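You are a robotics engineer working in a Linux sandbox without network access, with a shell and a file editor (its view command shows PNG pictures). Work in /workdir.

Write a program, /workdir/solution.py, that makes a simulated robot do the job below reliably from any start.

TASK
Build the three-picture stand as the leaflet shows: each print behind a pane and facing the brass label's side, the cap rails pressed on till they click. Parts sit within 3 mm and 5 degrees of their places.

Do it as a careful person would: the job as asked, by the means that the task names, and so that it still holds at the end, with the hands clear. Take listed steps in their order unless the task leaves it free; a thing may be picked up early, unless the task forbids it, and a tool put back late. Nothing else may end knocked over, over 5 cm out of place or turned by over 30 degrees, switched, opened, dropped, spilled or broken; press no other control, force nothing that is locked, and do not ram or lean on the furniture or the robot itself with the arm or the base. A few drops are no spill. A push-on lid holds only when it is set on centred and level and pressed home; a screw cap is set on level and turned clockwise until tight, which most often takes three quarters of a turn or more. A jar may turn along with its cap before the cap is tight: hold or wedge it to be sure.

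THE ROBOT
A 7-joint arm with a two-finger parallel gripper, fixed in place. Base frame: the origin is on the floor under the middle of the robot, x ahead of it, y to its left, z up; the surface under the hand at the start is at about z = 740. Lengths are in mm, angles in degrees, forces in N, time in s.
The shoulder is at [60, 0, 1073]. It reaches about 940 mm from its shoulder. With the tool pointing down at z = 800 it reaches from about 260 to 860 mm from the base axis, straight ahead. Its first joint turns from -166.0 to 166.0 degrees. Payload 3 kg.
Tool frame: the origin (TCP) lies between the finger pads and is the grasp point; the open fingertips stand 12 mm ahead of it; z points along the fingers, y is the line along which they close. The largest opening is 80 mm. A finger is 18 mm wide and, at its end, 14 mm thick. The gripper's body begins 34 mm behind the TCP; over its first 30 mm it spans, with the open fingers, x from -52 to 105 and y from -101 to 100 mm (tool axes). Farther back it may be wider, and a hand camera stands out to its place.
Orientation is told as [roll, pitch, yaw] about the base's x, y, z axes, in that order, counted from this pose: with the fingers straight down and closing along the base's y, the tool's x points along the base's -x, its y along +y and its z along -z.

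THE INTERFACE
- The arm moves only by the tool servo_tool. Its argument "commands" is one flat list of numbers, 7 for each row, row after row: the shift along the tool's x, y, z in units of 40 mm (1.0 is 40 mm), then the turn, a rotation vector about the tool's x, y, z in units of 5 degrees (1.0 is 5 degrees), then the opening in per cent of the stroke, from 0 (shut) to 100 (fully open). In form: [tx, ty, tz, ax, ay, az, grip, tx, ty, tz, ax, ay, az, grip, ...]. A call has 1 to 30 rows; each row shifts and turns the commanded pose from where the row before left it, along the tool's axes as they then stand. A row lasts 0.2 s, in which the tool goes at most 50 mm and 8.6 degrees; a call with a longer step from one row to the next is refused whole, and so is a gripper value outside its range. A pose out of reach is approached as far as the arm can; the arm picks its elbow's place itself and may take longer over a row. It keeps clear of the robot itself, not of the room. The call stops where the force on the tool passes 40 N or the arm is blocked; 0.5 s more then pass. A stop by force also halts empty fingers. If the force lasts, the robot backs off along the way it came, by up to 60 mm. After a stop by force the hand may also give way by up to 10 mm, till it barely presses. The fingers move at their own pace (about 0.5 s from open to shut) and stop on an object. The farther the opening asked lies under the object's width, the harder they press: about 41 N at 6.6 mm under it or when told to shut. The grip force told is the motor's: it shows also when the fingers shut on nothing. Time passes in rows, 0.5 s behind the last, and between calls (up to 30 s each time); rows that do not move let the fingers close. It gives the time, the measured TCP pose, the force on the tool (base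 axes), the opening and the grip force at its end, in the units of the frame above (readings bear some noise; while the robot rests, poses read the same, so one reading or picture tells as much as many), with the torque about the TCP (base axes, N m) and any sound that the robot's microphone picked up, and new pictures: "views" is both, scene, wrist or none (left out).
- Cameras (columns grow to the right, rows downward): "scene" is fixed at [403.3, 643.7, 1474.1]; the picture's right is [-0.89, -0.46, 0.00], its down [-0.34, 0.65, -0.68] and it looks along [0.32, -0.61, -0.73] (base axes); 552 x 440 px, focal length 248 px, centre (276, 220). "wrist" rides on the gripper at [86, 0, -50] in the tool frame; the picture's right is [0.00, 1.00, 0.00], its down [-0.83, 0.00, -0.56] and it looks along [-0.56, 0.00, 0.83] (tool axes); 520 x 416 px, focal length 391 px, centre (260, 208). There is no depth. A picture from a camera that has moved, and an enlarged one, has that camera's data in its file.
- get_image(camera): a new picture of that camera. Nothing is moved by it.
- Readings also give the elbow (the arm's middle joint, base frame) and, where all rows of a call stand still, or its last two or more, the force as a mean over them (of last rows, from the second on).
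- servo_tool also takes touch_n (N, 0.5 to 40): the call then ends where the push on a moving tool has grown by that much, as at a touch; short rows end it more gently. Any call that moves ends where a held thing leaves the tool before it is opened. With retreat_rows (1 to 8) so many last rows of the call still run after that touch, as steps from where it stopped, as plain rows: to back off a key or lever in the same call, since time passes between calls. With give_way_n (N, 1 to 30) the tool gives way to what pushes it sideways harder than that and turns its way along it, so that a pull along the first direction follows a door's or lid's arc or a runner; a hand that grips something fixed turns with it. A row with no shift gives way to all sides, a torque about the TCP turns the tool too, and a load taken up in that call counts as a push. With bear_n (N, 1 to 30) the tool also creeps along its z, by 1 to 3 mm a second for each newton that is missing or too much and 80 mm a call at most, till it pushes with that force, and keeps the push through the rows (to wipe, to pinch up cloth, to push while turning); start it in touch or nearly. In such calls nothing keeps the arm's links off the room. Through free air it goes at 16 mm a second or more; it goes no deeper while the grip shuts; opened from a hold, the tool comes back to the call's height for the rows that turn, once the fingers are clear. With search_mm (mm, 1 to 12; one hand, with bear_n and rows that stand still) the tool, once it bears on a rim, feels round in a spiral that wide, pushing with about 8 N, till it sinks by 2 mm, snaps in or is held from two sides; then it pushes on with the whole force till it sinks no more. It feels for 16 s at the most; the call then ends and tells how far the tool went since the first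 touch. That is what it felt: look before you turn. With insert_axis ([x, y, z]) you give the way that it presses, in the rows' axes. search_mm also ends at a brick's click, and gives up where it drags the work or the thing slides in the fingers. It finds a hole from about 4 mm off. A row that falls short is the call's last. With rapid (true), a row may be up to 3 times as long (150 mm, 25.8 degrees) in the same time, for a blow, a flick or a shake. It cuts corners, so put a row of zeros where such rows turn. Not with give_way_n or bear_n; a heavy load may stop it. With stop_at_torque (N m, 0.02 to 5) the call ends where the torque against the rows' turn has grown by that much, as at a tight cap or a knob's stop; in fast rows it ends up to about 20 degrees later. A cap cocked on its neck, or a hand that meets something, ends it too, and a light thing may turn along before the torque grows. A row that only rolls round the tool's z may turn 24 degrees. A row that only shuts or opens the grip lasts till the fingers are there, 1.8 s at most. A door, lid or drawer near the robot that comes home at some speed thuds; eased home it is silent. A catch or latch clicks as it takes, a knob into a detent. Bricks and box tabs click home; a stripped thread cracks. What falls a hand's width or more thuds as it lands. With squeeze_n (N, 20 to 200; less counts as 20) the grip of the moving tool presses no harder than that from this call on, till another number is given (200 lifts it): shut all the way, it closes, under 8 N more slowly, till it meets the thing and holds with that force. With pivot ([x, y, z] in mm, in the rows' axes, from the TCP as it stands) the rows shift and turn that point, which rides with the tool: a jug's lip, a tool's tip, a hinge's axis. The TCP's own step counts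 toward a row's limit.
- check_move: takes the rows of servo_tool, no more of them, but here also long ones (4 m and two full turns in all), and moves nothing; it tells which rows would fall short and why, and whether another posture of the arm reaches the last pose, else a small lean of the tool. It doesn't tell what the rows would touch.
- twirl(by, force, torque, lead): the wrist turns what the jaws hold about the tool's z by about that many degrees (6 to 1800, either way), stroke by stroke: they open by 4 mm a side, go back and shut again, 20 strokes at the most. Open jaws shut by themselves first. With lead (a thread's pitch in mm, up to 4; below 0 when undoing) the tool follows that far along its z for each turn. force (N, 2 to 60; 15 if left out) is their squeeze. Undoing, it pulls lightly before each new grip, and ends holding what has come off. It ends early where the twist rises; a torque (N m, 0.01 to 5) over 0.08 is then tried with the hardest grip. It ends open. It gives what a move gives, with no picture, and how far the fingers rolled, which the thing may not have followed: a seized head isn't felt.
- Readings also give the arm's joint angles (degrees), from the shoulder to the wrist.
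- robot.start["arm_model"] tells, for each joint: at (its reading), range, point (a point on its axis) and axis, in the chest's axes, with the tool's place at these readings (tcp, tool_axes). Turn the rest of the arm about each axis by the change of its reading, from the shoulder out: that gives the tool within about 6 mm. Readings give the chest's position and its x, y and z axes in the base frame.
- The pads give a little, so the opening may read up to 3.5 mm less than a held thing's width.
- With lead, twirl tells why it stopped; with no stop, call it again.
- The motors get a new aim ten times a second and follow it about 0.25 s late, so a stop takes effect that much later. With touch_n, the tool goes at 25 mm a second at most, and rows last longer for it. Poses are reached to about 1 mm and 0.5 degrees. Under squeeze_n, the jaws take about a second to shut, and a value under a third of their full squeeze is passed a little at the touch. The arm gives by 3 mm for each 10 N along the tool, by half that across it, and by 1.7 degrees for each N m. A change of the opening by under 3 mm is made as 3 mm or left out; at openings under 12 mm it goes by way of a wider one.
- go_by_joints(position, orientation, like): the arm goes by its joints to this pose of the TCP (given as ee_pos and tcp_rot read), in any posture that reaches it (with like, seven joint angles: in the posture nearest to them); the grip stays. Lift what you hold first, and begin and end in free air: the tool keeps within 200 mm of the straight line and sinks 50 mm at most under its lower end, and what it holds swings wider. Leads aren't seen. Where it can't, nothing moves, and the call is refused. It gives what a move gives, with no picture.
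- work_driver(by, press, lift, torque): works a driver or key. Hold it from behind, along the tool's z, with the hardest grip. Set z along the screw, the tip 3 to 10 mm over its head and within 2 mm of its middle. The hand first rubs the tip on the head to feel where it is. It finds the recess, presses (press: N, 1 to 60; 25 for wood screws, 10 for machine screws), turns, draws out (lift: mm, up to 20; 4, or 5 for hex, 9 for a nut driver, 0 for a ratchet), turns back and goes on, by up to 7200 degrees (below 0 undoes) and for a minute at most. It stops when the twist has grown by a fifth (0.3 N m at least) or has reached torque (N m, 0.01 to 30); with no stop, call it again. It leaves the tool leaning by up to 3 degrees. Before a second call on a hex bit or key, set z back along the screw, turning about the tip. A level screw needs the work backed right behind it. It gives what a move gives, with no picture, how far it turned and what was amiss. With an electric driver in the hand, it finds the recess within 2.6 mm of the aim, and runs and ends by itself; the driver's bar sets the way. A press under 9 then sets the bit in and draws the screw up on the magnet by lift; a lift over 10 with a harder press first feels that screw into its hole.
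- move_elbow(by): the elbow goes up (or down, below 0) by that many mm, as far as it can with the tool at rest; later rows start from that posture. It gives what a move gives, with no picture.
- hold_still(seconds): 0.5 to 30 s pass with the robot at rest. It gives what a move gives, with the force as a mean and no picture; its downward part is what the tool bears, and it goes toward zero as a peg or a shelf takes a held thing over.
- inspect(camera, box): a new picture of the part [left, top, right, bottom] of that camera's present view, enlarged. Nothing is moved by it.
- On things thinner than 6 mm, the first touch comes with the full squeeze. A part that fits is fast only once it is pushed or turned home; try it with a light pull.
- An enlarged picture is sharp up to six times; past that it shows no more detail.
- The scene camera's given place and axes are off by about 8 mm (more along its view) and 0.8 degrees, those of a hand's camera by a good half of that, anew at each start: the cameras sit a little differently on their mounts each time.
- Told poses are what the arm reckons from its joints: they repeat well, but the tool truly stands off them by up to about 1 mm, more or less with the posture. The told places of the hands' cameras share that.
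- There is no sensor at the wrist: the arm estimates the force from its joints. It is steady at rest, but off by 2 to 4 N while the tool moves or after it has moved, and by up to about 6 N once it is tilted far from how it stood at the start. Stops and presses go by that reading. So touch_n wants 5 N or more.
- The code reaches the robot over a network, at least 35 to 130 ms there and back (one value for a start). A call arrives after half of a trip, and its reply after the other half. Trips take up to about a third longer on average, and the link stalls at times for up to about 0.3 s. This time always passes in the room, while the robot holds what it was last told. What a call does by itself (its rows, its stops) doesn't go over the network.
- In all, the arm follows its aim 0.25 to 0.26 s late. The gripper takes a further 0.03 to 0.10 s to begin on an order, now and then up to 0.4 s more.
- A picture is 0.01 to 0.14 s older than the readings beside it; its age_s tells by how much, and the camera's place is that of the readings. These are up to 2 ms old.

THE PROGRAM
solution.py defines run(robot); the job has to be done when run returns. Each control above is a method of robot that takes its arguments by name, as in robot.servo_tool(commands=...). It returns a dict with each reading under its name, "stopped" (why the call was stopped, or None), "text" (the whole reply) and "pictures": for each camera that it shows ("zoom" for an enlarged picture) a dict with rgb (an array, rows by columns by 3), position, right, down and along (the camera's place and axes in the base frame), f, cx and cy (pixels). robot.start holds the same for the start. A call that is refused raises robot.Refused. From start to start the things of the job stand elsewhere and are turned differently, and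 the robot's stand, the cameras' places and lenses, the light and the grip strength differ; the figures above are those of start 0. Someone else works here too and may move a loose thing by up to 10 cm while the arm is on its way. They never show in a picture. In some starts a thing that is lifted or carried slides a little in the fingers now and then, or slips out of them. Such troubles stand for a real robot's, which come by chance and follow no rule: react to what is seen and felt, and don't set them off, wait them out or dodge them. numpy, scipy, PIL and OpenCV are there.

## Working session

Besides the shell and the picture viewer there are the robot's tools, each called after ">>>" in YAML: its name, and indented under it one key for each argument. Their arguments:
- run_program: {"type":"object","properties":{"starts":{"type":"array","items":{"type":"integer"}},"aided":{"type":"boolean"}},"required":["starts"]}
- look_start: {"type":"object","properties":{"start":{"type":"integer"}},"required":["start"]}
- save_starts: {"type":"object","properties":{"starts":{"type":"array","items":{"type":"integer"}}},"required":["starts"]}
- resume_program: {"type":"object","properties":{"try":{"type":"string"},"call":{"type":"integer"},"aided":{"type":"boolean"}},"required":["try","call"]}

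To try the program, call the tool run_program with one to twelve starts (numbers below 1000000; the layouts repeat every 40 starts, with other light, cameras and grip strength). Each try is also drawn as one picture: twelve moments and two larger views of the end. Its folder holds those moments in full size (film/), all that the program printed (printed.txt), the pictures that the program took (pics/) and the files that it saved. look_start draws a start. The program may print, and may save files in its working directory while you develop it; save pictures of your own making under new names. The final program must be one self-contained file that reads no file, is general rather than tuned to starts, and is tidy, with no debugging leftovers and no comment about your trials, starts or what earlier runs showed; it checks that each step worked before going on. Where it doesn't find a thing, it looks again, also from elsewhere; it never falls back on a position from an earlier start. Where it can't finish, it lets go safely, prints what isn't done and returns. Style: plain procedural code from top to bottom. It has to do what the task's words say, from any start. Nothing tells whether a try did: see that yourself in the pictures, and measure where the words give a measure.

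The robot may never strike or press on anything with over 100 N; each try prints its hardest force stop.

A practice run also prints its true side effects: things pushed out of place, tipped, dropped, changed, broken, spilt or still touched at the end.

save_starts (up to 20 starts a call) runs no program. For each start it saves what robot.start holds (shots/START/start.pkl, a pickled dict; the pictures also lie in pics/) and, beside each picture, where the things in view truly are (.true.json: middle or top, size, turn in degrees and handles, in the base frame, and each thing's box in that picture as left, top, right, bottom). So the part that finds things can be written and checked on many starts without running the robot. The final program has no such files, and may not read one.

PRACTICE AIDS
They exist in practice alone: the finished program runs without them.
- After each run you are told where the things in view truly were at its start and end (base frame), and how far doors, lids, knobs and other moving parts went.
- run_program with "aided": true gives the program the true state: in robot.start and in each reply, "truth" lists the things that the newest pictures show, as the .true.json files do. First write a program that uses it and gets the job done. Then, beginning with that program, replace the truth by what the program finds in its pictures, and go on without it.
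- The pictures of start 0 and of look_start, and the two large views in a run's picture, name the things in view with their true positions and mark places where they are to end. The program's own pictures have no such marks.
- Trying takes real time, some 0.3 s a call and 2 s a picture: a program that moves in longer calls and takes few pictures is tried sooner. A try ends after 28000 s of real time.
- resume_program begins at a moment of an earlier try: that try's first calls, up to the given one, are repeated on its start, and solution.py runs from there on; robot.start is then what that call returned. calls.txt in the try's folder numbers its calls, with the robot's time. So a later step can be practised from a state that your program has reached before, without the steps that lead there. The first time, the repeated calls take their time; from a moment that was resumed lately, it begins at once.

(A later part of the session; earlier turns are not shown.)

View /workdir/runs/122_start263/film.png

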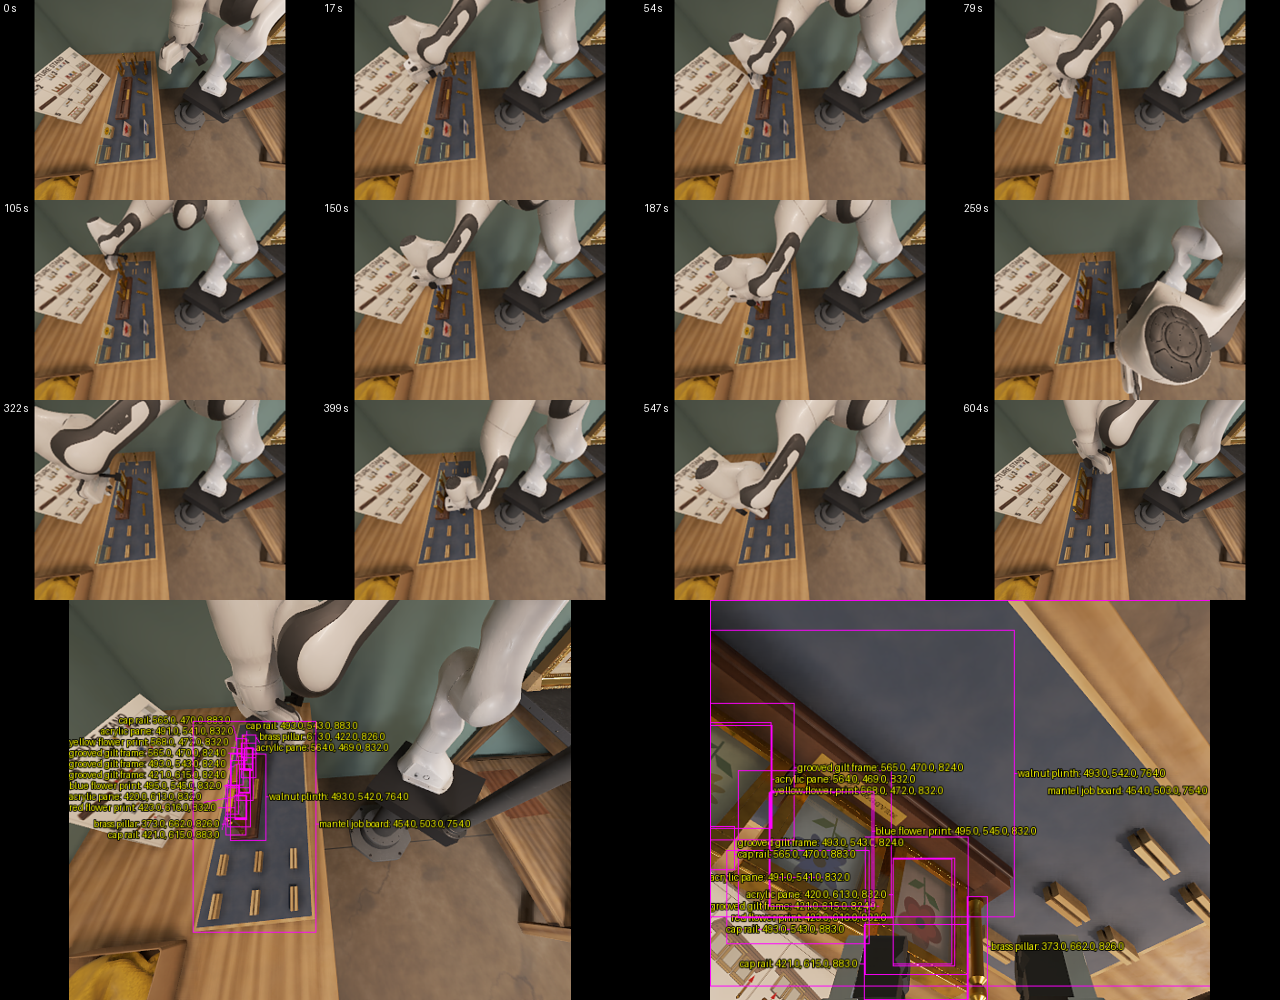

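View /tmp/m.png

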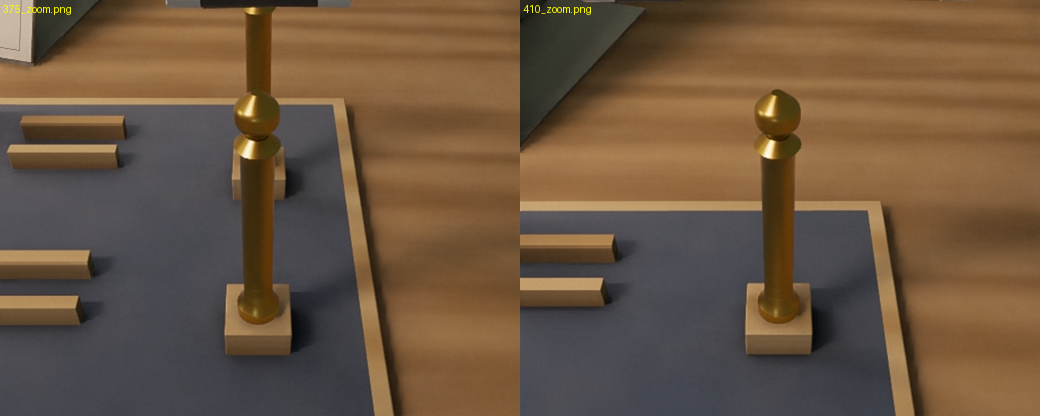

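>>> run_program:
  starts: [266,267,268,269,270,271,272,273,274,275,276,277]

```text
start 266: the program ran to its end; ended at 580 s after 364 calls; force stops 0; side effects: none; picture: runs/123_start266/film.png
truly, at the start (base frame, mm): grooved gilt frame middle [613.0, 359.0, 808.0], turned -45.0 degrees; red flower print middle [161.0, 656.0, 799.0], turned -45.0 degrees; acrylic pane middle [161.0, 812.0, 799.0], turned -45.0 degrees; grooved gilt frame middle [535.0, 281.0, 808.0], turned -45.0 degrees; blue flower print middle [84.0, 579.0, 799.0], turned -45.0 degrees; acrylic pane middle [84.0, 734.0, 799.0], turned -45.0 degrees; grooved gilt frame middle [457.0, 203.0, 808.0], turned -45.0 degrees; yellow flower print middle [239.0, 734.0, 799.0], turned -45.0 degrees; acrylic pane middle [6.0, 656.0, 799.0], turned -45.0 degrees; brass pillar middle [670.0, 260.0, 810.0], turned -45.0 degrees; brass pillar middle [599.0, 189.0, 810.0], turned -45.0 degrees; cap rail middle [196.0, 493.0, 756.0], turned -41.0 degrees; cap rail middle [284.0, 404.0, 756.0], turned -48.0 degrees; cap rail middle [373.0, 316.0, 756.0], turned -43.0 degrees; mantel job board middle [348.0, 468.0, 754.0], turned -45.0 degrees; walnut plinth middle [387.0, 507.0, 764.0], turned -45.0 degrees
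truly, at the end (base frame, mm): grooved gilt frame middle [315.0, 579.0, 824.0], turned -45.0 degrees; red flower print middle [316.0, 581.0, 832.0], turned -45.0 degrees; acrylic pane middle [457.0, 434.0, 832.0], turned -45.0 degrees; grooved gilt frame middle [387.0, 507.0, 824.0], turned -45.0 degrees; blue flower print middle [389.0, 508.0, 832.0], turned -45.0 degrees; acrylic pane middle [313.0, 577.0, 832.0], turned -45.0 degrees; grooved gilt frame middle [459.0, 435.0, 824.0], turned -45.0 degrees; yellow flower print middle [461.0, 437.0, 832.0], turned -45.0 degrees; acrylic pane middle [386.0, 505.0, 832.0], turned -45.0 degrees; brass pillar middle [507.0, 387.0, 826.0], turned -45.0 degrees; brass pillar middle [267.0, 627.0, 826.0], turned -45.0 degrees; cap rail middle [315.0, 579.0, 883.0], turned -45.0 degrees; cap rail middle [387.0, 507.0, 883.0], turned -45.0 degrees; cap rail middle [459.0, 435.0, 883.0], turned -45.0 degrees; mantel job board middle [348.0, 468.0, 754.0], turned -45.0 degrees; walnut plinth middle [387.0, 507.0, 764.0], turned -45.0 degrees
The stand is built.

start 267: the program ran to its end; ended at 594 s after 384 calls; force stops 0; side effects: none; picture: runs/123_start267/film.png
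truly, at the start (base frame, mm): grooved gilt frame middle [648.0, 394.0, 808.0], turned -45.0 degrees; red flower print middle [197.0, 692.0, 799.0], turned -45.0 degrees; acrylic pane middle [197.0, 847.0, 799.0], turned -45.0 degrees; grooved gilt frame middle [571.0, 316.0, 808.0], turned -45.0 degrees; blue flower print middle [119.0, 614.0, 799.0], turned -45.0 degrees; acrylic pane middle [119.0, 770.0, 799.0], turned -45.0 degrees; grooved gilt frame middle [493.0, 238.0, 808.0], turned -45.0 degrees; yellow flower print middle [275.0, 770.0, 799.0], turned -45.0 degrees; acrylic pane middle [41.0, 692.0, 799.0], turned -45.0 degrees; brass pillar middle [705.0, 295.0, 810.0], turned -45.0 degrees; brass pillar middle [634.0, 224.0, 810.0], turned -45.0 degrees; cap rail middle [237.0, 515.0, 756.0], turned 77.0 degrees; cap rail middle [320.0, 440.0, 756.0], turned -48.0 degrees; cap rail middle [408.0, 351.0, 756.0], turned -43.0 degrees
truly, at the end (base frame, mm): grooved gilt frame middle [350.0, 615.0, 824.0], turned -45.0 degrees; red flower print middle [352.0, 616.0, 832.0], turned -45.0 degrees; acrylic pane middle [493.0, 469.0, 832.0], turned -45.0 degrees; grooved gilt frame middle [422.0, 543.0, 824.0], turned -45.0 degrees; blue flower print middle [424.0, 545.0, 832.0], turned -45.0 degrees; acrylic pane middle [349.0, 613.0, 832.0], turned -45.0 degrees; grooved gilt frame middle [494.0, 471.0, 824.0], turned -45.0 degrees; yellow flower print middle [496.0, 472.0, 832.0], turned -45.0 degrees; acrylic pane middle [420.0, 541.0, 832.0], turned -45.0 degrees; brass pillar middle [542.0, 423.0, 826.0], turned -45.0 degrees; brass pillar middle [302.0, 663.0, 826.0], turned -45.0 degrees; cap rail middle [350.0, 615.0, 883.0], turned 135.0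 degrees; cap rail middle [422.0, 543.0, 883.0], turned -45.0 degrees; cap rail middle [494.0, 471.0, 883.0], turned -45.0 degrees; mantel job board middle [383.0, 504.0, 754.0], turned -45.0 degrees; walnut plinth middle [422.0, 543.0, 764.0], turned -45.0 degrees
The stand is built.

start 268: the program ran to its end; ended at 588 s after 366 calls; force stops 0; side effects: none; picture: runs/123_start268/film.png
truly, at the start (base frame, mm): grooved gilt frame middle [684.0, 358.0, 808.0], turned -45.0 degrees; red flower print middle [232.0, 656.0, 799.0], turned -45.0 degrees; acrylic pane middle [232.0, 812.0, 799.0], turned -45.0 degrees; grooved gilt frame middle [606.0, 281.0, 808.0], turned -45.0 degrees; blue flower print middle [154.0, 579.0, 799.0], turned -45.0 degrees; acrylic pane middle [154.0, 734.0, 799.0], turned -45.0 degrees; grooved gilt frame middle [528.0, 203.0, 808.0], turned -45.0 degrees; yellow flower print middle [310.0, 734.0, 799.0], turned -45.0 degrees; acrylic pane middle [77.0, 656.0, 799.0], turned -45.0 degrees; brass pillar middle [740.0, 260.0, 810.0], turned -45.0 degrees; brass pillar middle [670.0, 189.0, 810.0], turned -45.0 degrees; cap rail middle [267.0, 493.0, 756.0], turned -41.0 degrees; cap rail middle [344.0, 414.0, 756.0], turned 29.0 degrees; cap rail middle [443.0, 316.0, 756.0], turned -43.0 degrees; mantel job board middle [419.0, 468.0, 754.0], turned -45.0 degrees; walnut plinth middle [458.0, 507.0, 764.0], turned -45.0 degrees
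truly, at the end (base frame, mm): grooved gilt frame middle [386.0, 579.0, 824.0], turned -45.0 degrees; red flower print middle [388.0, 581.0, 832.0], turned -45.0 degrees; acrylic pane middle [529.0, 433.0, 832.0], turned -45.0 degrees; grooved gilt frame middle [458.0, 507.0, 824.0], turned -45.0 degrees; blue flower print middle [460.0, 508.0, 832.0], turned -45.0 degrees; acrylic pane middle [384.0, 577.0, 832.0], turned -45.0 degrees; grooved gilt frame middle [530.0, 435.0, 824.0], turned -45.0 degrees; yellow flower print middle [532.0, 436.0, 832.0], turned -45.0 degrees; acrylic pane middle [457.0, 505.0, 832.0], turned -45.0 degrees; brass pillar middle [578.0, 387.0, 826.0], turned -45.0 degrees; brass pillar middle [338.0, 627.0, 826.0], turned -45.0 degrees; cap rail middle [386.0, 579.0, 883.0], turned -45.0 degrees; cap rail middle [458.0, 507.0, 883.0], turned 135.0 degrees; cap rail middle [530.0, 435.0, 883.0], turned -45.0 degrees; mantel job board middle [419.0, 468.0, 754.0], turned -45.0 degrees; walnut plinth middle [458.0, 507.0, 764.0], turned -45.0 degrees
The stand is built.

start 269: the program ran to its end; ended at 600 s after 380 calls; force stops 0; side effects: none; picture: runs/123_start269/film.png
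truly, at the start (base frame, mm): grooved gilt frame middle [613.0, 358.0, 808.0], turned -45.0 degrees; red flower print middle [161.0, 656.0, 799.0], turned -45.0 degrees; acrylic pane middle [161.0, 812.0, 799.0], turned -45.0 degrees; grooved gilt frame middle [535.0, 281.0, 808.0], turned -45.0 degrees; blue flower print middle [84.0, 579.0, 799.0], turned -45.0 degrees; acrylic pane middle [84.0, 734.0, 799.0], turned -45.0 degrees; grooved gilt frame middle [458.0, 203.0, 808.0], turned -45.0 degrees; yellow flower print middle [239.0, 734.0, 799.0], turned -45.0 degrees; acrylic pane middle [6.0, 656.0, 799.0], turned -45.0 degrees; brass pillar middle [670.0, 260.0, 810.0], turned -45.0 degrees; brass pillar middle [599.0, 189.0, 810.0], turned -45.0 degrees; cap rail middle [196.0, 493.0, 756.0], turned -41.0 degrees; cap rail middle [284.0, 404.0, 756.0], turned -48.0 degrees; cap rail middle [373.0, 316.0, 756.0], turned -43.0 degrees
truly, at the end (base frame, mm): grooved gilt frame middle [315.0, 580.0, 824.0], turned -45.0 degrees; red flower print middle [316.0, 582.0, 832.0], turned -45.0 degrees; acrylic pane middle [457.0, 434.0, 832.0], turned -45.0 degrees; grooved gilt frame middle [386.0, 507.0, 824.0], turned -45.0 degrees; blue flower print middle [388.0, 509.0, 832.0], turned -45.0 degrees; acrylic pane middle [313.0, 578.0, 832.0], turned -45.0 degrees; grooved gilt frame middle [459.0, 436.0, 824.0], turned -45.0 degrees; yellow flower print middle [460.0, 437.0, 832.0], turned -45.0 degrees; acrylic pane middle [384.0, 506.0, 832.0], turned -45.0 degrees; brass pillar middle [507.0, 387.0, 826.0], turned -45.0 degrees; brass pillar middle [266.0, 627.0, 826.0], turned -45.0 degrees; cap rail middle [315.0, 580.0, 883.0], turned -45.0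 degrees; cap rail middle [386.0, 507.0, 883.0], turned -44.0 degrees; cap rail middle [459.0, 436.0, 883.0], turned -45.0 degrees; mantel job board middle [348.0, 468.0, 754.0], turned -45.0 degrees; walnut plinth middle [387.0, 507.0, 764.0], turned -45.0 degrees
The stand is built.

start 270: the program ran to its end; ended at 564 s after 365 calls; force stops 0; side effects: none; picture: runs/123_start270/film.png
truly, at the start (base frame, mm): grooved gilt frame middle [719.0, 323.0, 808.0], turned -45.0 degrees; red flower print middle [268.0, 621.0, 799.0], turned -45.0 degrees; acrylic pane middle [268.0, 777.0, 799.0], turned -45.0 degrees; grooved gilt frame middle [641.0, 245.0, 808.0], turned -45.0 degrees; blue flower print middle [190.0, 543.0, 799.0], turned -45.0 degrees; acrylic pane middle [190.0, 699.0, 799.0], turned -45.0 degrees; grooved gilt frame middle [564.0, 168.0, 808.0], turned -45.0 degrees; yellow flower print middle [345.0, 699.0, 799.0], turned -45.0 degrees; acrylic pane middle [112.0, 621.0, 799.0], turned -45.0 degrees; brass pillar middle [776.0, 224.0, 810.0], turned -45.0 degrees; brass pillar middle [705.0, 153.0, 810.0], turned -45.0 degrees; cap rail middle [302.0, 457.0, 756.0], turned -41.0 degrees; cap rail middle [390.0, 369.0, 756.0], turned -48.0 degrees; cap rail middle [479.0, 281.0, 756.0], turned -43.0 degrees; mantel job board middle [454.0, 433.0, 754.0], turned -45.0 degrees; walnut plinth middle [493.0, 472.0, 764.0], turned -45.0 degrees
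truly, at the end (base frame, mm): grooved gilt frame middle [421.0, 544.0, 824.0], turned -45.0 degrees; red flower print middle [422.0, 546.0, 832.0], turned -45.0 degrees; acrylic pane middle [564.0, 398.0, 832.0], turned -45.0 degrees; grooved gilt frame middle [493.0, 472.0, 824.0], turned -45.0 degrees; blue flower print middle [495.0, 473.0, 832.0], turned -45.0 degrees; acrylic pane middle [419.0, 543.0, 832.0], turned -45.0 degrees; grooved gilt frame middle [565.0, 399.0, 824.0], turned -45.0 degrees; yellow flower print middle [567.0, 401.0, 832.0], turned -45.0 degrees; acrylic pane middle [492.0, 470.0, 832.0], turned -45.0 degrees; brass pillar middle [613.0, 352.0, 826.0], turned -45.0 degrees; brass pillar middle [373.0, 592.0, 826.0], turned -45.0 degrees; cap rail middle [421.0, 544.0, 883.0], turned -45.0 degrees; cap rail middle [493.0, 472.0, 883.0], turned -45.0 degrees; cap rail middle [565.0, 399.0, 883.0], turned -45.0 degrees; mantel job board middle [454.0, 433.0, 754.0], turned -45.0 degrees; walnut plinth middle [493.0, 472.0, 764.0], turned -45.0 degrees
The stand is built.

start 271: the program ran to its end; ended at 611 s after 400 calls; force stops 0; side effects: none; picture: runs/123_start271/film.png
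truly, at the start (base frame, mm): grooved gilt frame middle [648.0, 394.0, 808.0], turned -45.0 degrees; red flower print middle [197.0, 692.0, 799.0], turned -45.0 degrees; acrylic pane middle [197.0, 847.0, 799.0], turned -45.0 degrees; grooved gilt frame middle [571.0, 316.0, 808.0], turned -45.0 degrees; blue flower print middle [119.0, 614.0, 799.0], turned -45.0 degrees; acrylic pane middle [119.0, 770.0, 799.0], turned -45.0 degrees; grooved gilt frame middle [493.0, 238.0, 808.0], turned -45.0 degrees; yellow flower print middle [275.0, 770.0, 799.0], turned -45.0 degrees; acrylic pane middle [41.0, 692.0, 799.0], turned -45.0 degrees; brass pillar middle [705.0, 295.0, 810.0], turned -45.0 degrees; brass pillar middle [634.0, 224.0, 810.0], turned -45.0 degrees; cap rail middle [231.0, 528.0, 756.0], turned -41.0 degrees; cap rail middle [320.0, 440.0, 756.0], turned -48.0 degrees; cap rail middle [408.0, 351.0, 756.0], turned -43.0 degrees; mantel job board middle [383.0, 503.0, 754.0], turned -45.0 degrees; walnut plinth middle [422.0, 542.0, 764.0], turned -45.0 degrees
truly, at the end (base frame, mm): grooved gilt frame middle [350.0, 615.0, 824.0], turned -45.0 degrees; red flower print middle [352.0, 617.0, 832.0], turned -45.0 degrees; acrylic pane middle [493.0, 469.0, 832.0], turned -45.0 degrees; grooved gilt frame middle [422.0, 543.0, 824.0], turned -45.0 degrees; blue flower print middle [424.0, 544.0, 832.0], turned -45.0 degrees; acrylic pane middle [349.0, 614.0, 832.0], turned -45.0 degrees; grooved gilt frame middle [495.0, 470.0, 824.0], turned -45.0 degrees; yellow flower print middle [496.0, 472.0, 832.0], turned -45.0 degrees; acrylic pane middle [421.0, 541.0, 832.0], turned -45.0 degrees; brass pillar middle [542.0, 423.0, 826.0],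 turned -45.0 degrees; brass pillar middle [302.0, 663.0, 826.0], turned -45.0 degrees; cap rail middle [350.0, 615.0, 883.0], turned -45.0 degrees; cap rail middle [422.0, 543.0, 883.0], turned -45.0 degrees; cap rail middle [495.0, 470.0, 883.0], turned -45.0 degrees; mantel job board middle [383.0, 504.0, 754.0], turned -45.0 degrees; walnut plinth middle [422.0, 543.0, 764.0], turned -45.0 degrees
The stand is built.

start 272: the program ran to its end; ended at 612 s after 386 calls; force stops 0; side effects: none; picture: runs/123_start272/film.png
truly, at the start (base frame, mm): grooved gilt frame middle [648.0, 394.0, 808.0], turned -45.0 degrees; red flower print middle [197.0, 692.0, 799.0], turned -45.0 degrees; acrylic pane middle [197.0, 847.0, 799.0], turned -45.0 degrees; grooved gilt frame middle [571.0, 316.0, 808.0], turned -45.0 degrees; blue flower print middle [119.0, 614.0, 799.0], turned -45.0 degrees; acrylic pane middle [119.0, 770.0, 799.0], turned -45.0 degrees; grooved gilt frame middle [493.0, 238.0, 808.0], turned -45.0 degrees; yellow flower print middle [275.0, 770.0, 799.0], turned -45.0 degrees; acrylic pane middle [41.0, 692.0, 799.0], turned -45.0 degrees; brass pillar middle [705.0, 295.0, 810.0], turned -45.0 degrees; brass pillar middle [634.0, 224.0, 810.0], turned -45.0 degrees; cap rail middle [231.0, 513.0, 756.0], turned -144.0 degrees; cap rail middle [302.0, 436.0, 756.0], turned 77.0 degrees; cap rail middle [424.0, 342.0, 756.0], turned 58.0 degrees
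truly, at the end (base frame, mm): grooved gilt frame middle [350.0, 615.0, 824.0], turned -45.0 degrees; red flower print middle [352.0, 617.0, 832.0], turned -45.0 degrees; acrylic pane middle [493.0, 469.0, 832.0], turned -45.0 degrees; grooved gilt frame middle [422.0, 543.0, 824.0], turned -45.0 degrees; blue flower print middle [424.0, 545.0, 832.0], turned -45.0 degrees; acrylic pane middle [349.0, 614.0, 832.0], turned -45.0 degrees; grooved gilt frame middle [494.0, 471.0, 824.0], turned -45.0 degrees; yellow flower print middle [496.0, 472.0, 832.0], turned -45.0 degrees; acrylic pane middle [421.0, 541.0, 832.0], turned -45.0 degrees; brass pillar middle [542.0, 422.0, 826.0], turned -45.0 degrees; brass pillar middle [302.0, 663.0, 826.0], turned -45.0 degrees; cap rail middle [350.0, 615.0, 883.0], turned -45.0 degrees; cap rail middle [422.0, 543.0, 883.0], turned 135.0 degrees; cap rail middle [494.0, 471.0, 883.0], turned 135.0 degrees; mantel job board middle [383.0, 504.0, 754.0], turned -45.0 degrees; walnut plinth middle [422.0, 543.0, 764.0], turned -45.0 degrees
The stand is built.

start 273: the program ran to its end; ended at 599 s after 379 calls; force stops 0; side effects: none; picture: runs/123_start273/film.png
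truly, at the start (base frame, mm): grooved gilt frame middle [648.0, 394.0, 808.0], turned -45.0 degrees; red flower print middle [197.0, 692.0, 799.0], turned -45.0 degrees; acrylic pane middle [197.0, 847.0, 799.0], turned -45.0 degrees; grooved gilt frame middle [571.0, 316.0, 808.0], turned -45.0 degrees; blue flower print middle [119.0, 614.0, 799.0], turned -45.0 degrees; acrylic pane middle [119.0, 770.0, 799.0], turned -45.0 degrees; grooved gilt frame middle [493.0, 238.0, 808.0], turned -45.0 degrees; yellow flower print middle [275.0, 770.0, 799.0], turned -45.0 degrees; acrylic pane middle [41.0, 692.0, 799.0], turned -45.0 degrees; brass pillar middle [705.0, 295.0, 810.0], turned -45.0 degrees; brass pillar middle [634.0, 224.0, 810.0], turned -45.0 degrees; cap rail middle [221.0, 520.0, 756.0], turned -120.0 degrees; cap rail middle [320.0, 440.0, 756.0], turned -48.0 degrees; cap rail middle [422.0, 356.0, 756.0], turned -2.0 degrees; mantel job board middle [383.0, 503.0, 754.0], turned -45.0 degrees; walnut plinth middle [422.0, 542.0, 764.0], turned -45.0 degrees
truly, at the end (base frame, mm): grooved gilt frame middle [350.0, 615.0, 824.0], turned -45.0 degrees; red flower print middle [352.0, 616.0, 832.0], turned -45.0 degrees; acrylic pane middle [493.0, 469.0, 832.0], turned -45.0 degrees; grooved gilt frame middle [422.0, 543.0, 824.0], turned -45.0 degrees; blue flower print middle [424.0, 544.0, 832.0], turned -45.0 degrees; acrylic pane middle [349.0, 614.0, 832.0], turned -45.0 degrees; grooved gilt frame middle [494.0, 470.0, 824.0], turned -45.0 degrees; yellow flower print middle [496.0, 472.0, 832.0], turned -45.0 degrees; acrylic pane middle [420.0, 541.0, 832.0], turned -45.0 degrees; brass pillar middle [542.0, 422.0, 826.0],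 turned -45.0 degrees; brass pillar middle [302.0, 663.0, 826.0], turned -45.0 degrees; cap rail middle [350.0, 615.0, 883.0], turned -45.0 degrees; cap rail middle [422.0, 543.0, 883.0], turned -45.0 degrees; cap rail middle [494.0, 470.0, 883.0], turned -45.0 degrees; mantel job board middle [383.0, 504.0, 754.0], turned -45.0 degrees; walnut plinth middle [422.0, 543.0, 764.0], turned -45.0 degrees
The stand is built.

start 274: the program ran to its end; ended at 576 s after 355 calls; force stops 0; side effects: none; picture: runs/123_start274/film.png
truly, at the start (base frame, mm): grooved gilt frame middle [684.0, 358.0, 808.0], turned -45.0 degrees; red flower print middle [232.0, 656.0, 799.0], turned -45.0 degrees; acrylic pane middle [232.0, 812.0, 799.0], turned -45.0 degrees; grooved gilt frame middle [606.0, 281.0, 808.0], turned -45.0 degrees; blue flower print middle [154.0, 579.0, 799.0], turned -45.0 degrees; acrylic pane middle [154.0, 734.0, 799.0], turned -45.0 degrees; grooved gilt frame middle [528.0, 203.0, 808.0], turned -45.0 degrees; yellow flower print middle [310.0, 734.0, 799.0], turned -45.0 degrees; acrylic pane middle [77.0, 656.0, 799.0], turned -45.0 degrees; brass pillar middle [740.0, 260.0, 810.0], turned -45.0 degrees; brass pillar middle [670.0, 189.0, 810.0], turned -45.0 degrees; cap rail middle [267.0, 493.0, 756.0], turned -41.0 degrees; cap rail middle [355.0, 404.0, 756.0], turned -48.0 degrees; cap rail middle [443.0, 316.0, 756.0], turned -43.0 degrees; mantel job board middle [419.0, 468.0, 754.0], turned -45.0 degrees; walnut plinth middle [458.0, 507.0, 764.0], turned -45.0 degrees
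truly, at the end (base frame, mm): grooved gilt frame middle [386.0, 580.0, 824.0], turned -45.0 degrees; red flower print middle [388.0, 581.0, 832.0], turned -45.0 degrees; acrylic pane middle [528.0, 433.0, 832.0], turned -45.0 degrees; grooved gilt frame middle [458.0, 507.0, 824.0], turned -45.0 degrees; blue flower print middle [460.0, 509.0, 832.0], turned -45.0 degrees; acrylic pane middle [384.0, 578.0, 832.0], turned -45.0 degrees; grooved gilt frame middle [530.0, 435.0, 824.0], turned -45.0 degrees; yellow flower print middle [531.0, 436.0, 832.0], turned -45.0 degrees; acrylic pane middle [457.0, 506.0, 832.0], turned -45.0 degrees; brass pillar middle [578.0, 387.0, 826.0], turned -45.0 degrees; brass pillar middle [338.0, 627.0, 826.0], turned -45.0 degrees; cap rail middle [386.0, 580.0, 883.0], turned -45.0 degrees; cap rail middle [458.0, 507.0, 883.0], turned -45.0 degrees; cap rail middle [530.0, 435.0, 883.0], turned -45.0 degrees; mantel job board middle [419.0, 468.0, 754.0], turned -45.0 degrees; walnut plinth middle [458.0, 507.0, 764.0], turned -45.0 degrees
The stand is built.

start 275: the program ran to its end; ended at 620 s after 391 calls; force stops 0; side effects: none; picture: runs/123_start275/film.png
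truly, at the start (base frame, mm): grooved gilt frame middle [719.0, 394.0, 808.0], turned -45.0 degrees; red flower print middle [268.0, 692.0, 799.0], turned -45.0 degrees; acrylic pane middle [268.0, 847.0, 799.0], turned -45.0 degrees; grooved gilt frame middle [641.0, 316.0, 808.0], turned -45.0 degrees; blue flower print middle [190.0, 614.0, 799.0], turned -45.0 degrees; acrylic pane middle [190.0, 770.0, 799.0], turned -45.0 degrees; grooved gilt frame middle [564.0, 238.0, 808.0], turned -45.0 degrees; yellow flower print middle [345.0, 770.0, 799.0], turned -45.0 degrees; acrylic pane middle [112.0, 692.0, 799.0], turned -45.0 degrees; brass pillar middle [776.0, 295.0, 810.0], turned -45.0 degrees; brass pillar middle [705.0, 224.0, 810.0], turned -45.0 degrees; cap rail middle [302.0, 528.0, 756.0], turned -41.0 degrees; cap rail middle [408.0, 421.0, 756.0], turned -93.0 degrees; cap rail middle [479.0, 351.0, 756.0], turned -43.0 degrees
truly, at the end (base frame, mm): grooved gilt frame middle [421.0, 615.0, 824.0], turned -45.0 degrees; red flower print middle [423.0, 617.0, 832.0], turned -45.0 degrees; acrylic pane middle [563.0, 470.0, 832.0], turned -45.0 degrees; grooved gilt frame middle [493.0, 543.0, 824.0], turned -45.0 degrees; blue flower print middle [495.0, 545.0, 832.0], turned -45.0 degrees; acrylic pane middle [419.0, 613.0, 832.0], turned -45.0 degrees; grooved gilt frame middle [565.0, 471.0, 824.0], turned -45.0 degrees; yellow flower print middle [567.0, 473.0, 832.0], turned -45.0 degrees; acrylic pane middle [491.0, 541.0, 832.0], turned -45.0 degrees; brass pillar middle [613.0, 423.0, 826.0], turned -45.0 degrees; brass pillar middle [373.0, 663.0, 826.0], turned -45.0 degrees; cap rail middle [421.0, 615.0, 883.0], turned -45.0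 degrees; cap rail middle [493.0, 543.0, 883.0], turned -45.0 degrees; cap rail middle [565.0, 471.0, 883.0], turned -45.0 degrees; mantel job board middle [454.0, 504.0, 754.0], turned -45.0 degrees; walnut plinth middle [493.0, 543.0, 764.0], turned -45.0 degrees
The stand is built.

start 276: the program ran to its end; ended at 568 s after 344 calls; force stops 2, the hardest at 40 N; side effects: none; picture: runs/123_start276/film.png
truly, at the start (base frame, mm): grooved gilt frame middle [613.0, 358.0, 808.0], turned -45.0 degrees; red flower print middle [161.0, 656.0, 799.0], turned -45.0 degrees; acrylic pane middle [161.0, 812.0, 799.0], turned -45.0 degrees; grooved gilt frame middle [535.0, 281.0, 808.0], turned -45.0 degrees; blue flower print middle [84.0, 579.0, 799.0], turned -45.0 degrees; acrylic pane middle [84.0, 734.0, 799.0], turned -45.0 degrees; grooved gilt frame middle [458.0, 203.0, 808.0], turned -45.0 degrees; yellow flower print middle [239.0, 734.0, 799.0], turned -45.0 degrees; acrylic pane middle [6.0, 656.0, 799.0], turned -45.0 degrees; brass pillar middle [670.0, 260.0, 810.0], turned -45.0 degrees; brass pillar middle [599.0, 189.0, 810.0], turned -45.0 degrees; cap rail middle [196.0, 493.0, 756.0], turned -41.0 degrees; cap rail middle [284.0, 404.0, 756.0], turned -48.0 degrees; cap rail middle [370.0, 337.0, 756.0], turned -92.0 degrees; mantel job board middle [348.0, 468.0, 754.0], turned -45.0 degrees; walnut plinth middle [387.0, 507.0, 764.0], turned -45.0 degrees
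truly, at the end (base frame, mm): grooved gilt frame middle [315.0, 579.0, 824.0], turned -45.0 degrees; red flower print middle [316.0, 581.0, 832.0], turned -45.0 degrees; acrylic pane middle [458.0, 434.0, 832.0], turned -45.0 degrees; grooved gilt frame middle [387.0, 507.0, 824.0], turned -45.0 degrees; blue flower print middle [388.0, 509.0, 832.0], turned -45.0 degrees; acrylic pane middle [313.0, 577.0, 832.0], turned -45.0 degrees; grooved gilt frame middle [459.0, 435.0, 824.0], turned -45.0 degrees; yellow flower print middle [461.0, 437.0, 832.0], turned -45.0 degrees; acrylic pane middle [385.0, 505.0, 832.0], turned -45.0 degrees; brass pillar middle [507.0, 387.0, 826.0], turned -45.0 degrees; brass pillar middle [267.0, 627.0, 826.0], turned -45.0 degrees; cap rail middle [315.0, 579.0, 883.0], turned -45.0 degrees; cap rail middle [387.0, 507.0, 883.0], turned -45.0 degrees; cap rail middle [459.0, 435.0, 883.0], turned -45.0 degrees; mantel job board middle [348.0, 468.0, 754.0], turned -45.0 degrees; walnut plinth middle [387.0, 507.0, 764.0], turned -45.0 degrees
The stand is built.

start 277: the program ran to its end; ended at 573 s after 356 calls; force stops 0; side effects: none; picture: runs/123_start277/film.png
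truly, at the start (base frame, mm): grooved gilt frame middle [684.0, 358.0, 808.0], turned -45.0 degrees; red flower print middle [232.0, 656.0, 799.0], turned -45.0 degrees; acrylic pane middle [232.0, 812.0, 799.0], turned -45.0 degrees; grooved gilt frame middle [606.0, 281.0, 808.0], turned -45.0 degrees; blue flower print middle [154.0, 579.0, 799.0], turned -45.0 degrees; acrylic pane middle [154.0, 734.0, 799.0], turned -45.0 degrees; grooved gilt frame middle [528.0, 203.0, 808.0], turned -45.0 degrees; yellow flower print middle [310.0, 734.0, 799.0], turned -45.0 degrees; acrylic pane middle [77.0, 656.0, 799.0], turned -45.0 degrees; brass pillar middle [740.0, 260.0, 810.0], turned -45.0 degrees; brass pillar middle [670.0, 189.0, 810.0], turned -45.0 degrees; cap rail middle [272.0, 481.0, 756.0], turned 80.0 degrees; cap rail middle [375.0, 401.0, 756.0], turned -30.0 degrees; cap rail middle [443.0, 316.0, 756.0], turned -43.0 degrees; mantel job board middle [419.0, 468.0, 754.0], turned -45.0 degrees; walnut plinth middle [458.0, 507.0, 764.0], turned -45.0 degrees
truly, at the end (base frame, mm): grooved gilt frame middle [385.0, 580.0, 824.0], turned -45.0 degrees; red flower print middle [387.0, 582.0, 832.0], turned -45.0 degrees; acrylic pane middle [528.0, 434.0, 832.0], turned -45.0 degrees; grooved gilt frame middle [457.0, 507.0, 824.0], turned -45.0 degrees; blue flower print middle [459.0, 509.0, 832.0], turned -45.0 degrees; acrylic pane middle [384.0, 578.0, 832.0], turned -45.0 degrees; grooved gilt frame middle [530.0, 435.0, 824.0], turned -45.0 degrees; yellow flower print middle [531.0, 436.0, 832.0], turned -45.0 degrees; acrylic pane middle [456.0, 505.0, 832.0], turned -45.0 degrees; brass pillar middle [578.0, 387.0, 826.0], turned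 -45.0 degrees; brass pillar middle [337.0, 627.0, 826.0], turned -45.0 degrees; cap rail middle [385.0, 580.0, 883.0], turned 135.0 degrees; cap rail middle [457.0, 507.0, 883.0], turned -45.0 degrees; cap rail middle [530.0, 435.0, 883.0], turned -45.0 degrees; mantel job board middle [419.0, 468.0, 754.0], turned -45.0 degrees; walnut plinth middle [458.0, 507.0, 764.0], turned -45.0 degrees
The stand is built.
```

```bash
cd /workdir && cmp solution.py cand_v7d.py && cp solution.py good_v7.py && python3 - <<'E'
L=[l.split() for l in open('runs/123_start276/calls.txt')]; t=0; line=''
for l in L:
    dt=round(float(l[1])-t,1); t=float(l[1])
    if 195<int(l[0])<285: line+= f'{l[0]}:{dt} ' if l[3].startswith('ser') else f'[{l[3][:3]}#{l[0]}] '
print(line)
E
cat > solution.py <<'E'
def run(robot):
    print(robot.start['text'][:900])
E
```

```text
196:1.2 197:4.4 198:1.0 199:0.8 200:5.4 201:1.2 202:1.1 203:3.4 204:1.0 [ins#205] [mov#206] 207:3.4 208:1.1 [get#209] 210:3.1 211:1.1 [get#212] 213:0.9 214:0.8 215:0.8 216:2.6 217:1.2 218:1.3 219:2.4 220:1.0 221:0.8 222:3.6 223:2.8 224:1.6 225:1.2 226:0.8 227:1.2 228:3.1 229:0.8 [mov#230] 231:2.4 232:1.1 [get#233] 234:3.1 235:1.1 [get#236] 237:0.9 238:0.8 239:2.6 240:0.9 241:0.8 242:0.8 243:0.8 244:1.2 245:1.2 246:2.5 247:1.0 248:0.8 249:3.6 250:2.8 251:1.2 252:1.0 253:0.9 254:1.2 255:3.1 256:0.8 [mov#257] 258:2.5 259:1.0 [get#260] 261:3.5 262:1.1 [get#263] 264:0.9 265:0.8 266:2.6 267:1.2 268:1.2 269:2.9 270:1.0 271:3.9 272:2.8 273:1.2 274:1.0 275:0.8 276:1.2 277:3.2 278:1.0 [mov#279] 280:3.4 281:1.1 [ins#282] 283:3.6 284:0.9 
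```

>>> resume_program:
  try: "123_start276"
  call: 250

```text
start 276: the program ran to its end; ended at 414 s after 0 calls; force stops 2, the hardest at 40 N; side effects: trio cap1 is still touched; picture: runs/124_start276/film.png
truly, at the start (base frame, mm): grooved gilt frame middle [613.0, 358.0, 808.0], turned -45.0 degrees; red flower print middle [161.0, 656.0, 799.0], turned -45.0 degrees; acrylic pane middle [161.0, 812.0, 799.0], turned -45.0 degrees; grooved gilt frame middle [535.0, 281.0, 808.0], turned -45.0 degrees; blue flower print middle [84.0, 579.0, 799.0], turned -45.0 degrees; acrylic pane middle [84.0, 734.0, 799.0], turned -45.0 degrees; grooved gilt frame middle [458.0, 203.0, 808.0], turned -45.0 degrees; yellow flower print middle [239.0, 734.0, 799.0], turned -45.0 degrees; acrylic pane middle [6.0, 656.0, 799.0], turned -45.0 degrees; brass pillar middle [670.0, 260.0, 810.0], turned -45.0 degrees; brass pillar middle [599.0, 189.0, 810.0], turned -45.0 degrees; cap rail middle [196.0, 493.0, 756.0], turned -41.0 degrees; cap rail middle [284.0, 404.0, 756.0], turned -48.0 degrees; cap rail middle [370.0, 337.0, 756.0], turned -92.0 degrees; mantel job board middle [348.0, 468.0, 754.0], turned -45.0 degrees; walnut plinth middle [387.0, 507.0, 764.0], turned -45.0 degrees
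truly, at the end (base frame, mm): acrylic pane middle [458.0, 434.0, 832.0], turned -45.0 degrees; grooved gilt frame middle [388.0, 508.0, 824.0], turned -45.0 degrees; grooved gilt frame middle [459.0, 436.0, 824.0], turned -45.0 degrees; yellow flower print middle [461.0, 437.0, 832.0], turned -45.0 degrees; brass pillar middle [670.0, 260.0, 810.0], turned -45.0 degrees; brass pillar middle [599.0, 189.0, 810.0], turned -45.0 degrees; cap rail middle [315.0, 579.0, 883.0], turned -45.0 degrees; cap rail middle [389.0, 510.0, 883.0], turned -45.0 degrees; walnut plinth middle [387.0, 507.0, 764.0], turned -45.0 degrees; mantel job board middle [348.0, 468.0, 754.0], turned -45.0 degrees; leaflet middle [503.0, 807.0, 873.0], turned -38.0 degrees
t: 414.3
ee_pos: [389.7, 509.0, 884.4]
tcp_rot: [-0.5, -0.1, 134.8]
wrist_force: [-1.6, 0.2, 2.8]
moment: [-0.04, -0.25, 0.06]
gripper_width: 17.2
finger_force: 37.4
joint angles: [53.1, 24.1, 4.1, 115.3, -2.5, 40.2, -76.1]
elbow: [177.9, 166.8, 1328.0]
joints allow a turn about the tool's z of: [230.0, -160.0]
chest position: [-0.2, 0.1, 1073.0]
chest axes: [[1.0, 0.0, 0.0001], [0.0, 1.0, 0.0001], [-0.0001, -0.0001, 1.0]]
heard: snap
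stops so far: 2, the hardest at 40 N
stopped in row 10: the force on the tool passed its limit at 40 N (the readings are from after the stop); the commanded pose is now the measured one
```

>>> resume_program:
  try: "123_start276"
  call: 272

```text
start 276: the program ran to its end; ended at 449 s after 0 calls; force stops 1, the hardest at 40 N; side effects: trio cap2 is still touched; picture: runs/125_start276/film.png
truly, at the start (base frame, mm): grooved gilt frame middle [613.0, 358.0, 808.0], turned -45.0 degrees; red flower print middle [161.0, 656.0, 799.0], turned -45.0 degrees; acrylic pane middle [161.0, 812.0, 799.0], turned -45.0 degrees; grooved gilt frame middle [535.0, 281.0, 808.0], turned -45.0 degrees; blue flower print middle [84.0, 579.0, 799.0], turned -45.0 degrees; acrylic pane middle [84.0, 734.0, 799.0], turned -45.0 degrees; grooved gilt frame middle [458.0, 203.0, 808.0], turned -45.0 degrees; yellow flower print middle [239.0, 734.0, 799.0], turned -45.0 degrees; acrylic pane middle [6.0, 656.0, 799.0], turned -45.0 degrees; brass pillar middle [670.0, 260.0, 810.0], turned -45.0 degrees; brass pillar middle [599.0, 189.0, 810.0], turned -45.0 degrees; cap rail middle [196.0, 493.0, 756.0], turned -41.0 degrees; cap rail middle [284.0, 404.0, 756.0], turned -48.0 degrees; cap rail middle [370.0, 337.0, 756.0], turned -92.0 degrees; mantel job board middle [348.0, 468.0, 754.0], turned -45.0 degrees; walnut plinth middle [387.0, 507.0, 764.0], turned -45.0 degrees
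truly, at the end (base frame, mm): grooved gilt frame middle [460.0, 436.0, 824.0], turned -45.0 degrees; brass pillar middle [670.0, 260.0, 810.0], turned -45.0 degrees; brass pillar middle [599.0, 189.0, 810.0], turned -45.0 degrees; cap rail middle [315.0, 579.0, 883.0], turned -45.0 degrees; cap rail middle [387.0, 507.0, 883.0], turned -45.0 degrees; cap rail middle [461.0, 437.0, 883.0], turned -45.0 degrees; walnut plinth middle [387.0, 507.0, 764.0], turned -45.0 degrees; mantel job board middle [348.0, 468.0, 754.0], turned -45.0 degrees; leaflet middle [503.0, 807.0, 873.0], turned -38.0 degrees
t: 449.0
ee_pos: [461.3, 436.4, 888.1]
tcp_rot: [-0.5, 0.0, 135.1]
wrist_force: [-2.5, -1.5, 2.3]
moment: [0.04, -0.13, 0.08]
gripper_width: 17.5
finger_force: 37.4
joint angles: [40.2, 21.9, 7.3, 118.4, -4.3, 39.4, -84.7]
elbow: [200.9, 132.8, 1336.0]
joints allow a turn about the tool's z of: [240.0, -160.0]
chest position: [-0.1, 0.2, 1073.0]
chest axes: [[1.0, 0.0, 0.0], [0.0, 1.0, 0.0], [0.0, 0.0, 1.0]]
heard: snap
stops so far: 2, the hardest at 40 N
stopped in row 10: the force on the tool changed by as much as was asked; the commanded pose now lies on the row's line, as far along as the tool got
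```

>>> resume_program:
  try: "123_start276"
  call: 223

```text
start 276: the program ran to its end; ended at 376 s after 0 calls; force stops 1, the hardest at 40 N; side effects: trio cap0 is still touched; picture: runs/126_start276/film.png
truly, at the start (base frame, mm): grooved gilt frame middle [613.0, 358.0, 808.0], turned -45.0 degrees; red flower print middle [161.0, 656.0, 799.0], turned -45.0 degrees; acrylic pane middle [161.0, 812.0, 799.0], turned -45.0 degrees; grooved gilt frame middle [535.0, 281.0, 808.0], turned -45.0 degrees; blue flower print middle [84.0, 579.0, 799.0], turned -45.0 degrees; acrylic pane middle [84.0, 734.0, 799.0], turned -45.0 degrees; grooved gilt frame middle [458.0, 203.0, 808.0], turned -45.0 degrees; yellow flower print middle [239.0, 734.0, 799.0], turned -45.0 degrees; acrylic pane middle [6.0, 656.0, 799.0], turned -45.0 degrees; brass pillar middle [670.0, 260.0, 810.0], turned -45.0 degrees; brass pillar middle [599.0, 189.0, 810.0], turned -45.0 degrees; cap rail middle [196.0, 493.0, 756.0], turned -41.0 degrees; cap rail middle [284.0, 404.0, 756.0], turned -48.0 degrees; cap rail middle [370.0, 337.0, 756.0], turned -92.0 degrees; mantel job board middle [348.0, 468.0, 754.0], turned -45.0 degrees; walnut plinth middle [387.0, 507.0, 764.0], turned -45.0 degrees
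truly, at the end (base frame, mm): grooved gilt frame middle [316.0, 580.0, 824.0], turned -45.0 degrees; acrylic pane middle [458.0, 434.0, 832.0], turned -45.0 degrees; grooved gilt frame middle [387.0, 507.0, 824.0], turned -45.0 degrees; blue flower print middle [389.0, 508.0, 832.0], turned -45.0 degrees; grooved gilt frame middle [459.0, 435.0, 824.0], turned -45.0 degrees; yellow flower print middle [461.0, 437.0, 832.0], turned -45.0 degrees; acrylic pane middle [386.0, 506.0, 832.0], turned -45.0 degrees; brass pillar middle [670.0, 260.0, 810.0], turned -45.0 degrees; brass pillar middle [599.0, 189.0, 810.0], turned -45.0 degrees; cap rail middle [316.0, 581.0, 883.0], turned -45.0 degrees; cap rail middle [284.0, 404.0, 756.0], turned -48.0 degrees; cap rail middle [370.0, 337.0, 756.0], turned -92.0 degrees; walnut plinth middle [387.0, 507.0, 764.0], turned -45.0 degrees; mantel job board middle [348.0, 468.0, 754.0], turned -45.0 degrees; leaflet middle [503.0, 807.0, 873.0], turned -38.0 degrees
t: 376.1
ee_pos: [316.6, 580.5, 884.8]
tcp_rot: [0.4, 0.0, 135.0]
wrist_force: [-3.8, -3.4, 3.9]
moment: [0.0, 0.07, 0.04]
gripper_width: 17.0
finger_force: 37.4
joint angles: [62.5, 28.4, 3.9, 107.8, -2.4, 44.3, -67.3]
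elbow: [157.9, 199.8, 1312.0]
joints allow a turn about the tool's z of: [220.0, -170.0]
chest position: [-0.2, 0.1, 1073.0]
chest axes: [[1.0, 0.0, 0.0001], [0.0, 1.0, 0.0001], [-0.0001, -0.0001, 1.0]]
heard: snap
stops so far: 1, the hardest at 40 N
stopped in row 10: the force on the tool passed its limit at 40 N (the readings are from after the stop); the commanded pose is now the measured one
```

```bash
cd /workdir && cp good_v7.py solution.py && cmp solution.py final.py && wc -l solution.py && awk 'length>120' solution.py | wc -l && python3 - <<'E'
import ast, re
s=open('solution.py').read(); t=ast.parse(s)
names=[n.name for n in t.body if isinstance(n,(ast.FunctionDef,ast.ClassDef))]
names+=[x.id for n in t.body if isinstance(n,ast.Assign) for tg in n.targets for x in ast.walk(tg) if isinstance(x,ast.Name)]
print('unused:',[n for n in names if len(re.findall(r'\b'+n+r'\b',s))<2])
print(re.findall(r'open\(|pickle|truth|imwrite|np\.load|np\.save',s))
E
grep -n "^ *#" solution.py | grep -v -- "-----" | cut -c1-150
```

```text
1077 solution.py
0
unused: []
[]
18:# The job board and its parts, in mm.
30:# The parts: the u of their holders, the height at which they are held, the width that the shut fingers
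31:# read, the opening round them, the tool's height for carrying them, the steps (u, v) in which their place
32:# is felt for, and their shape as boxes (middle, size) from the middle of the underside.
43:# A sheet that has fallen is held by its side edges and stood up in the near pane's holder.
44:# It is found by its sides and its top, which are given from its middle.
48:# What stands fixed on the felt: u, v, half the length and half the width of the plinth and the holders.
51:# The robot.
607:        # A print that lies on its face has most likely toppled toward the robot.
679:    # A part that has slid in the fingers stops early too; the height of the rim tells by how much.
766:    # A sheet that has swung round in the fingers stands on a corner, and needs room to fall back on its edge.
791:            # A print that has gone down the pane's groove is put back, to be taken afresh.
880:    # Off the holder, the pads spring back a little.
976:    # Where the fingers don't fit behind it, it is slid along to the plinth's end.
1010:        # The rail may have been moved meanwhile, unless this is the second time that it shows in this place.
```

>>> run_program:
  starts: [278,279]

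```text
start 278: the program ran to its end; ended at 528 s after 329 calls; force stops 0; side effects: none; picture: runs/127_start278/film.png
truly, at the start (base frame, mm): grooved gilt frame middle [578.0, 323.0, 808.0], turned -45.0 degrees; red flower print middle [126.0, 621.0, 799.0], turned -45.0 degrees; acrylic pane middle [126.0, 777.0, 799.0], turned -45.0 degrees; grooved gilt frame middle [500.0, 245.0, 808.0], turned -45.0 degrees; blue flower print middle [48.0, 543.0, 799.0], turned -45.0 degrees; acrylic pane middle [48.0, 699.0, 799.0], turned -45.0 degrees; grooved gilt frame middle [422.0, 168.0, 808.0], turned -45.0 degrees; yellow flower print middle [204.0, 699.0, 799.0], turned -45.0 degrees; acrylic pane middle [-29.0, 621.0, 799.0], turned -45.0 degrees; brass pillar middle [634.0, 224.0, 810.0], turned -45.0 degrees; brass pillar middle [564.0, 153.0, 810.0], turned -45.0 degrees; cap rail middle [145.0, 473.0, 756.0], turned -160.0 degrees; cap rail middle [233.0, 378.0, 756.0], turned 48.0 degrees; cap rail middle [337.0, 281.0, 756.0], turned -43.0 degrees; mantel job board middle [313.0, 433.0, 754.0], turned -45.0 degrees; walnut plinth middle [351.0, 472.0, 764.0], turned -45.0 degrees
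truly, at the end (base frame, mm): grooved gilt frame middle [279.0, 544.0, 824.0], turned -45.0 degrees; red flower print middle [280.0, 546.0, 832.0], turned -45.0 degrees; acrylic pane middle [421.0, 399.0, 832.0], turned -45.0 degrees; grooved gilt frame middle [351.0, 472.0, 824.0], turned -45.0 degrees; blue flower print middle [353.0, 474.0, 832.0], turned -45.0 degrees; acrylic pane middle [277.0, 542.0, 832.0], turned -45.0 degrees; grooved gilt frame middle [423.0, 400.0, 824.0], turned -45.0 degrees; yellow flower print middle [425.0, 402.0, 832.0], turned -45.0 degrees; acrylic pane middle [349.0, 470.0, 832.0], turned -45.0 degrees; brass pillar middle [472.0, 352.0, 826.0], turned -45.0 degrees; brass pillar middle [231.0, 592.0, 826.0], turned -45.0 degrees; cap rail middle [279.0, 544.0, 883.0], turned -45.0 degrees; cap rail middle [351.0, 472.0, 883.0], turned 135.0 degrees; cap rail middle [423.0, 400.0, 883.0], turned -45.0 degrees; mantel job board middle [313.0, 433.0, 754.0], turned -45.0 degrees; walnut plinth middle [351.0, 472.0, 764.0], turned -45.0 degrees
The stand is built.

start 279: the program ran to its end; ended at 542 s after 340 calls; force stops 0; side effects: none; picture: runs/127_start279/film.png
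truly, at the start (base frame, mm): grooved gilt frame middle [578.0, 323.0, 808.0], turned -45.0 degrees; red flower print middle [126.0, 621.0, 799.0], turned -45.0 degrees; acrylic pane middle [126.0, 777.0, 799.0], turned -45.0 degrees; grooved gilt frame middle [500.0, 245.0, 808.0], turned -45.0 degrees; blue flower print middle [48.0, 543.0, 799.0], turned -45.0 degrees; acrylic pane middle [48.0, 699.0, 799.0], turned -45.0 degrees; grooved gilt frame middle [422.0, 168.0, 808.0], turned -45.0 degrees; yellow flower print middle [204.0, 699.0, 799.0], turned -45.0 degrees; acrylic pane middle [-29.0, 621.0, 799.0], turned -45.0 degrees; brass pillar middle [634.0, 224.0, 810.0], turned -45.0 degrees; brass pillar middle [564.0, 153.0, 810.0], turned -45.0 degrees; cap rail middle [161.0, 457.0, 756.0], turned -41.0 degrees; cap rail middle [250.0, 380.0, 756.0], turned 2.0 degrees; cap rail middle [337.0, 281.0, 756.0], turned -43.0 degrees
truly, at the end (base frame, mm): grooved gilt frame middle [280.0, 544.0, 824.0], turned -45.0 degrees; red flower print middle [281.0, 545.0, 832.0], turned -45.0 degrees; acrylic pane middle [422.0, 398.0, 832.0], turned -45.0 degrees; grooved gilt frame middle [352.0, 472.0, 824.0], turned -45.0 degrees; blue flower print middle [354.0, 473.0, 832.0], turned -45.0 degrees; acrylic pane middle [278.0, 542.0, 832.0], turned -45.0 degrees; grooved gilt frame middle [424.0, 400.0, 824.0], turned -45.0 degrees; yellow flower print middle [425.0, 402.0, 832.0], turned -45.0 degrees; acrylic pane middle [350.0, 470.0, 832.0], turned -45.0 degrees; brass pillar middle [472.0, 351.0, 826.0], turned -45.0 degrees; brass pillar middle [232.0, 592.0, 826.0], turned -45.0 degrees; cap rail middle [280.0, 544.0, 883.0], turned -45.0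 degrees; cap rail middle [352.0, 472.0, 883.0], turned 135.0 degrees; cap rail middle [424.0, 400.0, 883.0], turned -45.0 degrees; mantel job board middle [313.0, 433.0, 754.0], turned -45.0 degrees; walnut plinth middle [352.0, 472.0, 764.0], turned -45.0 degrees
The stand is built.
```

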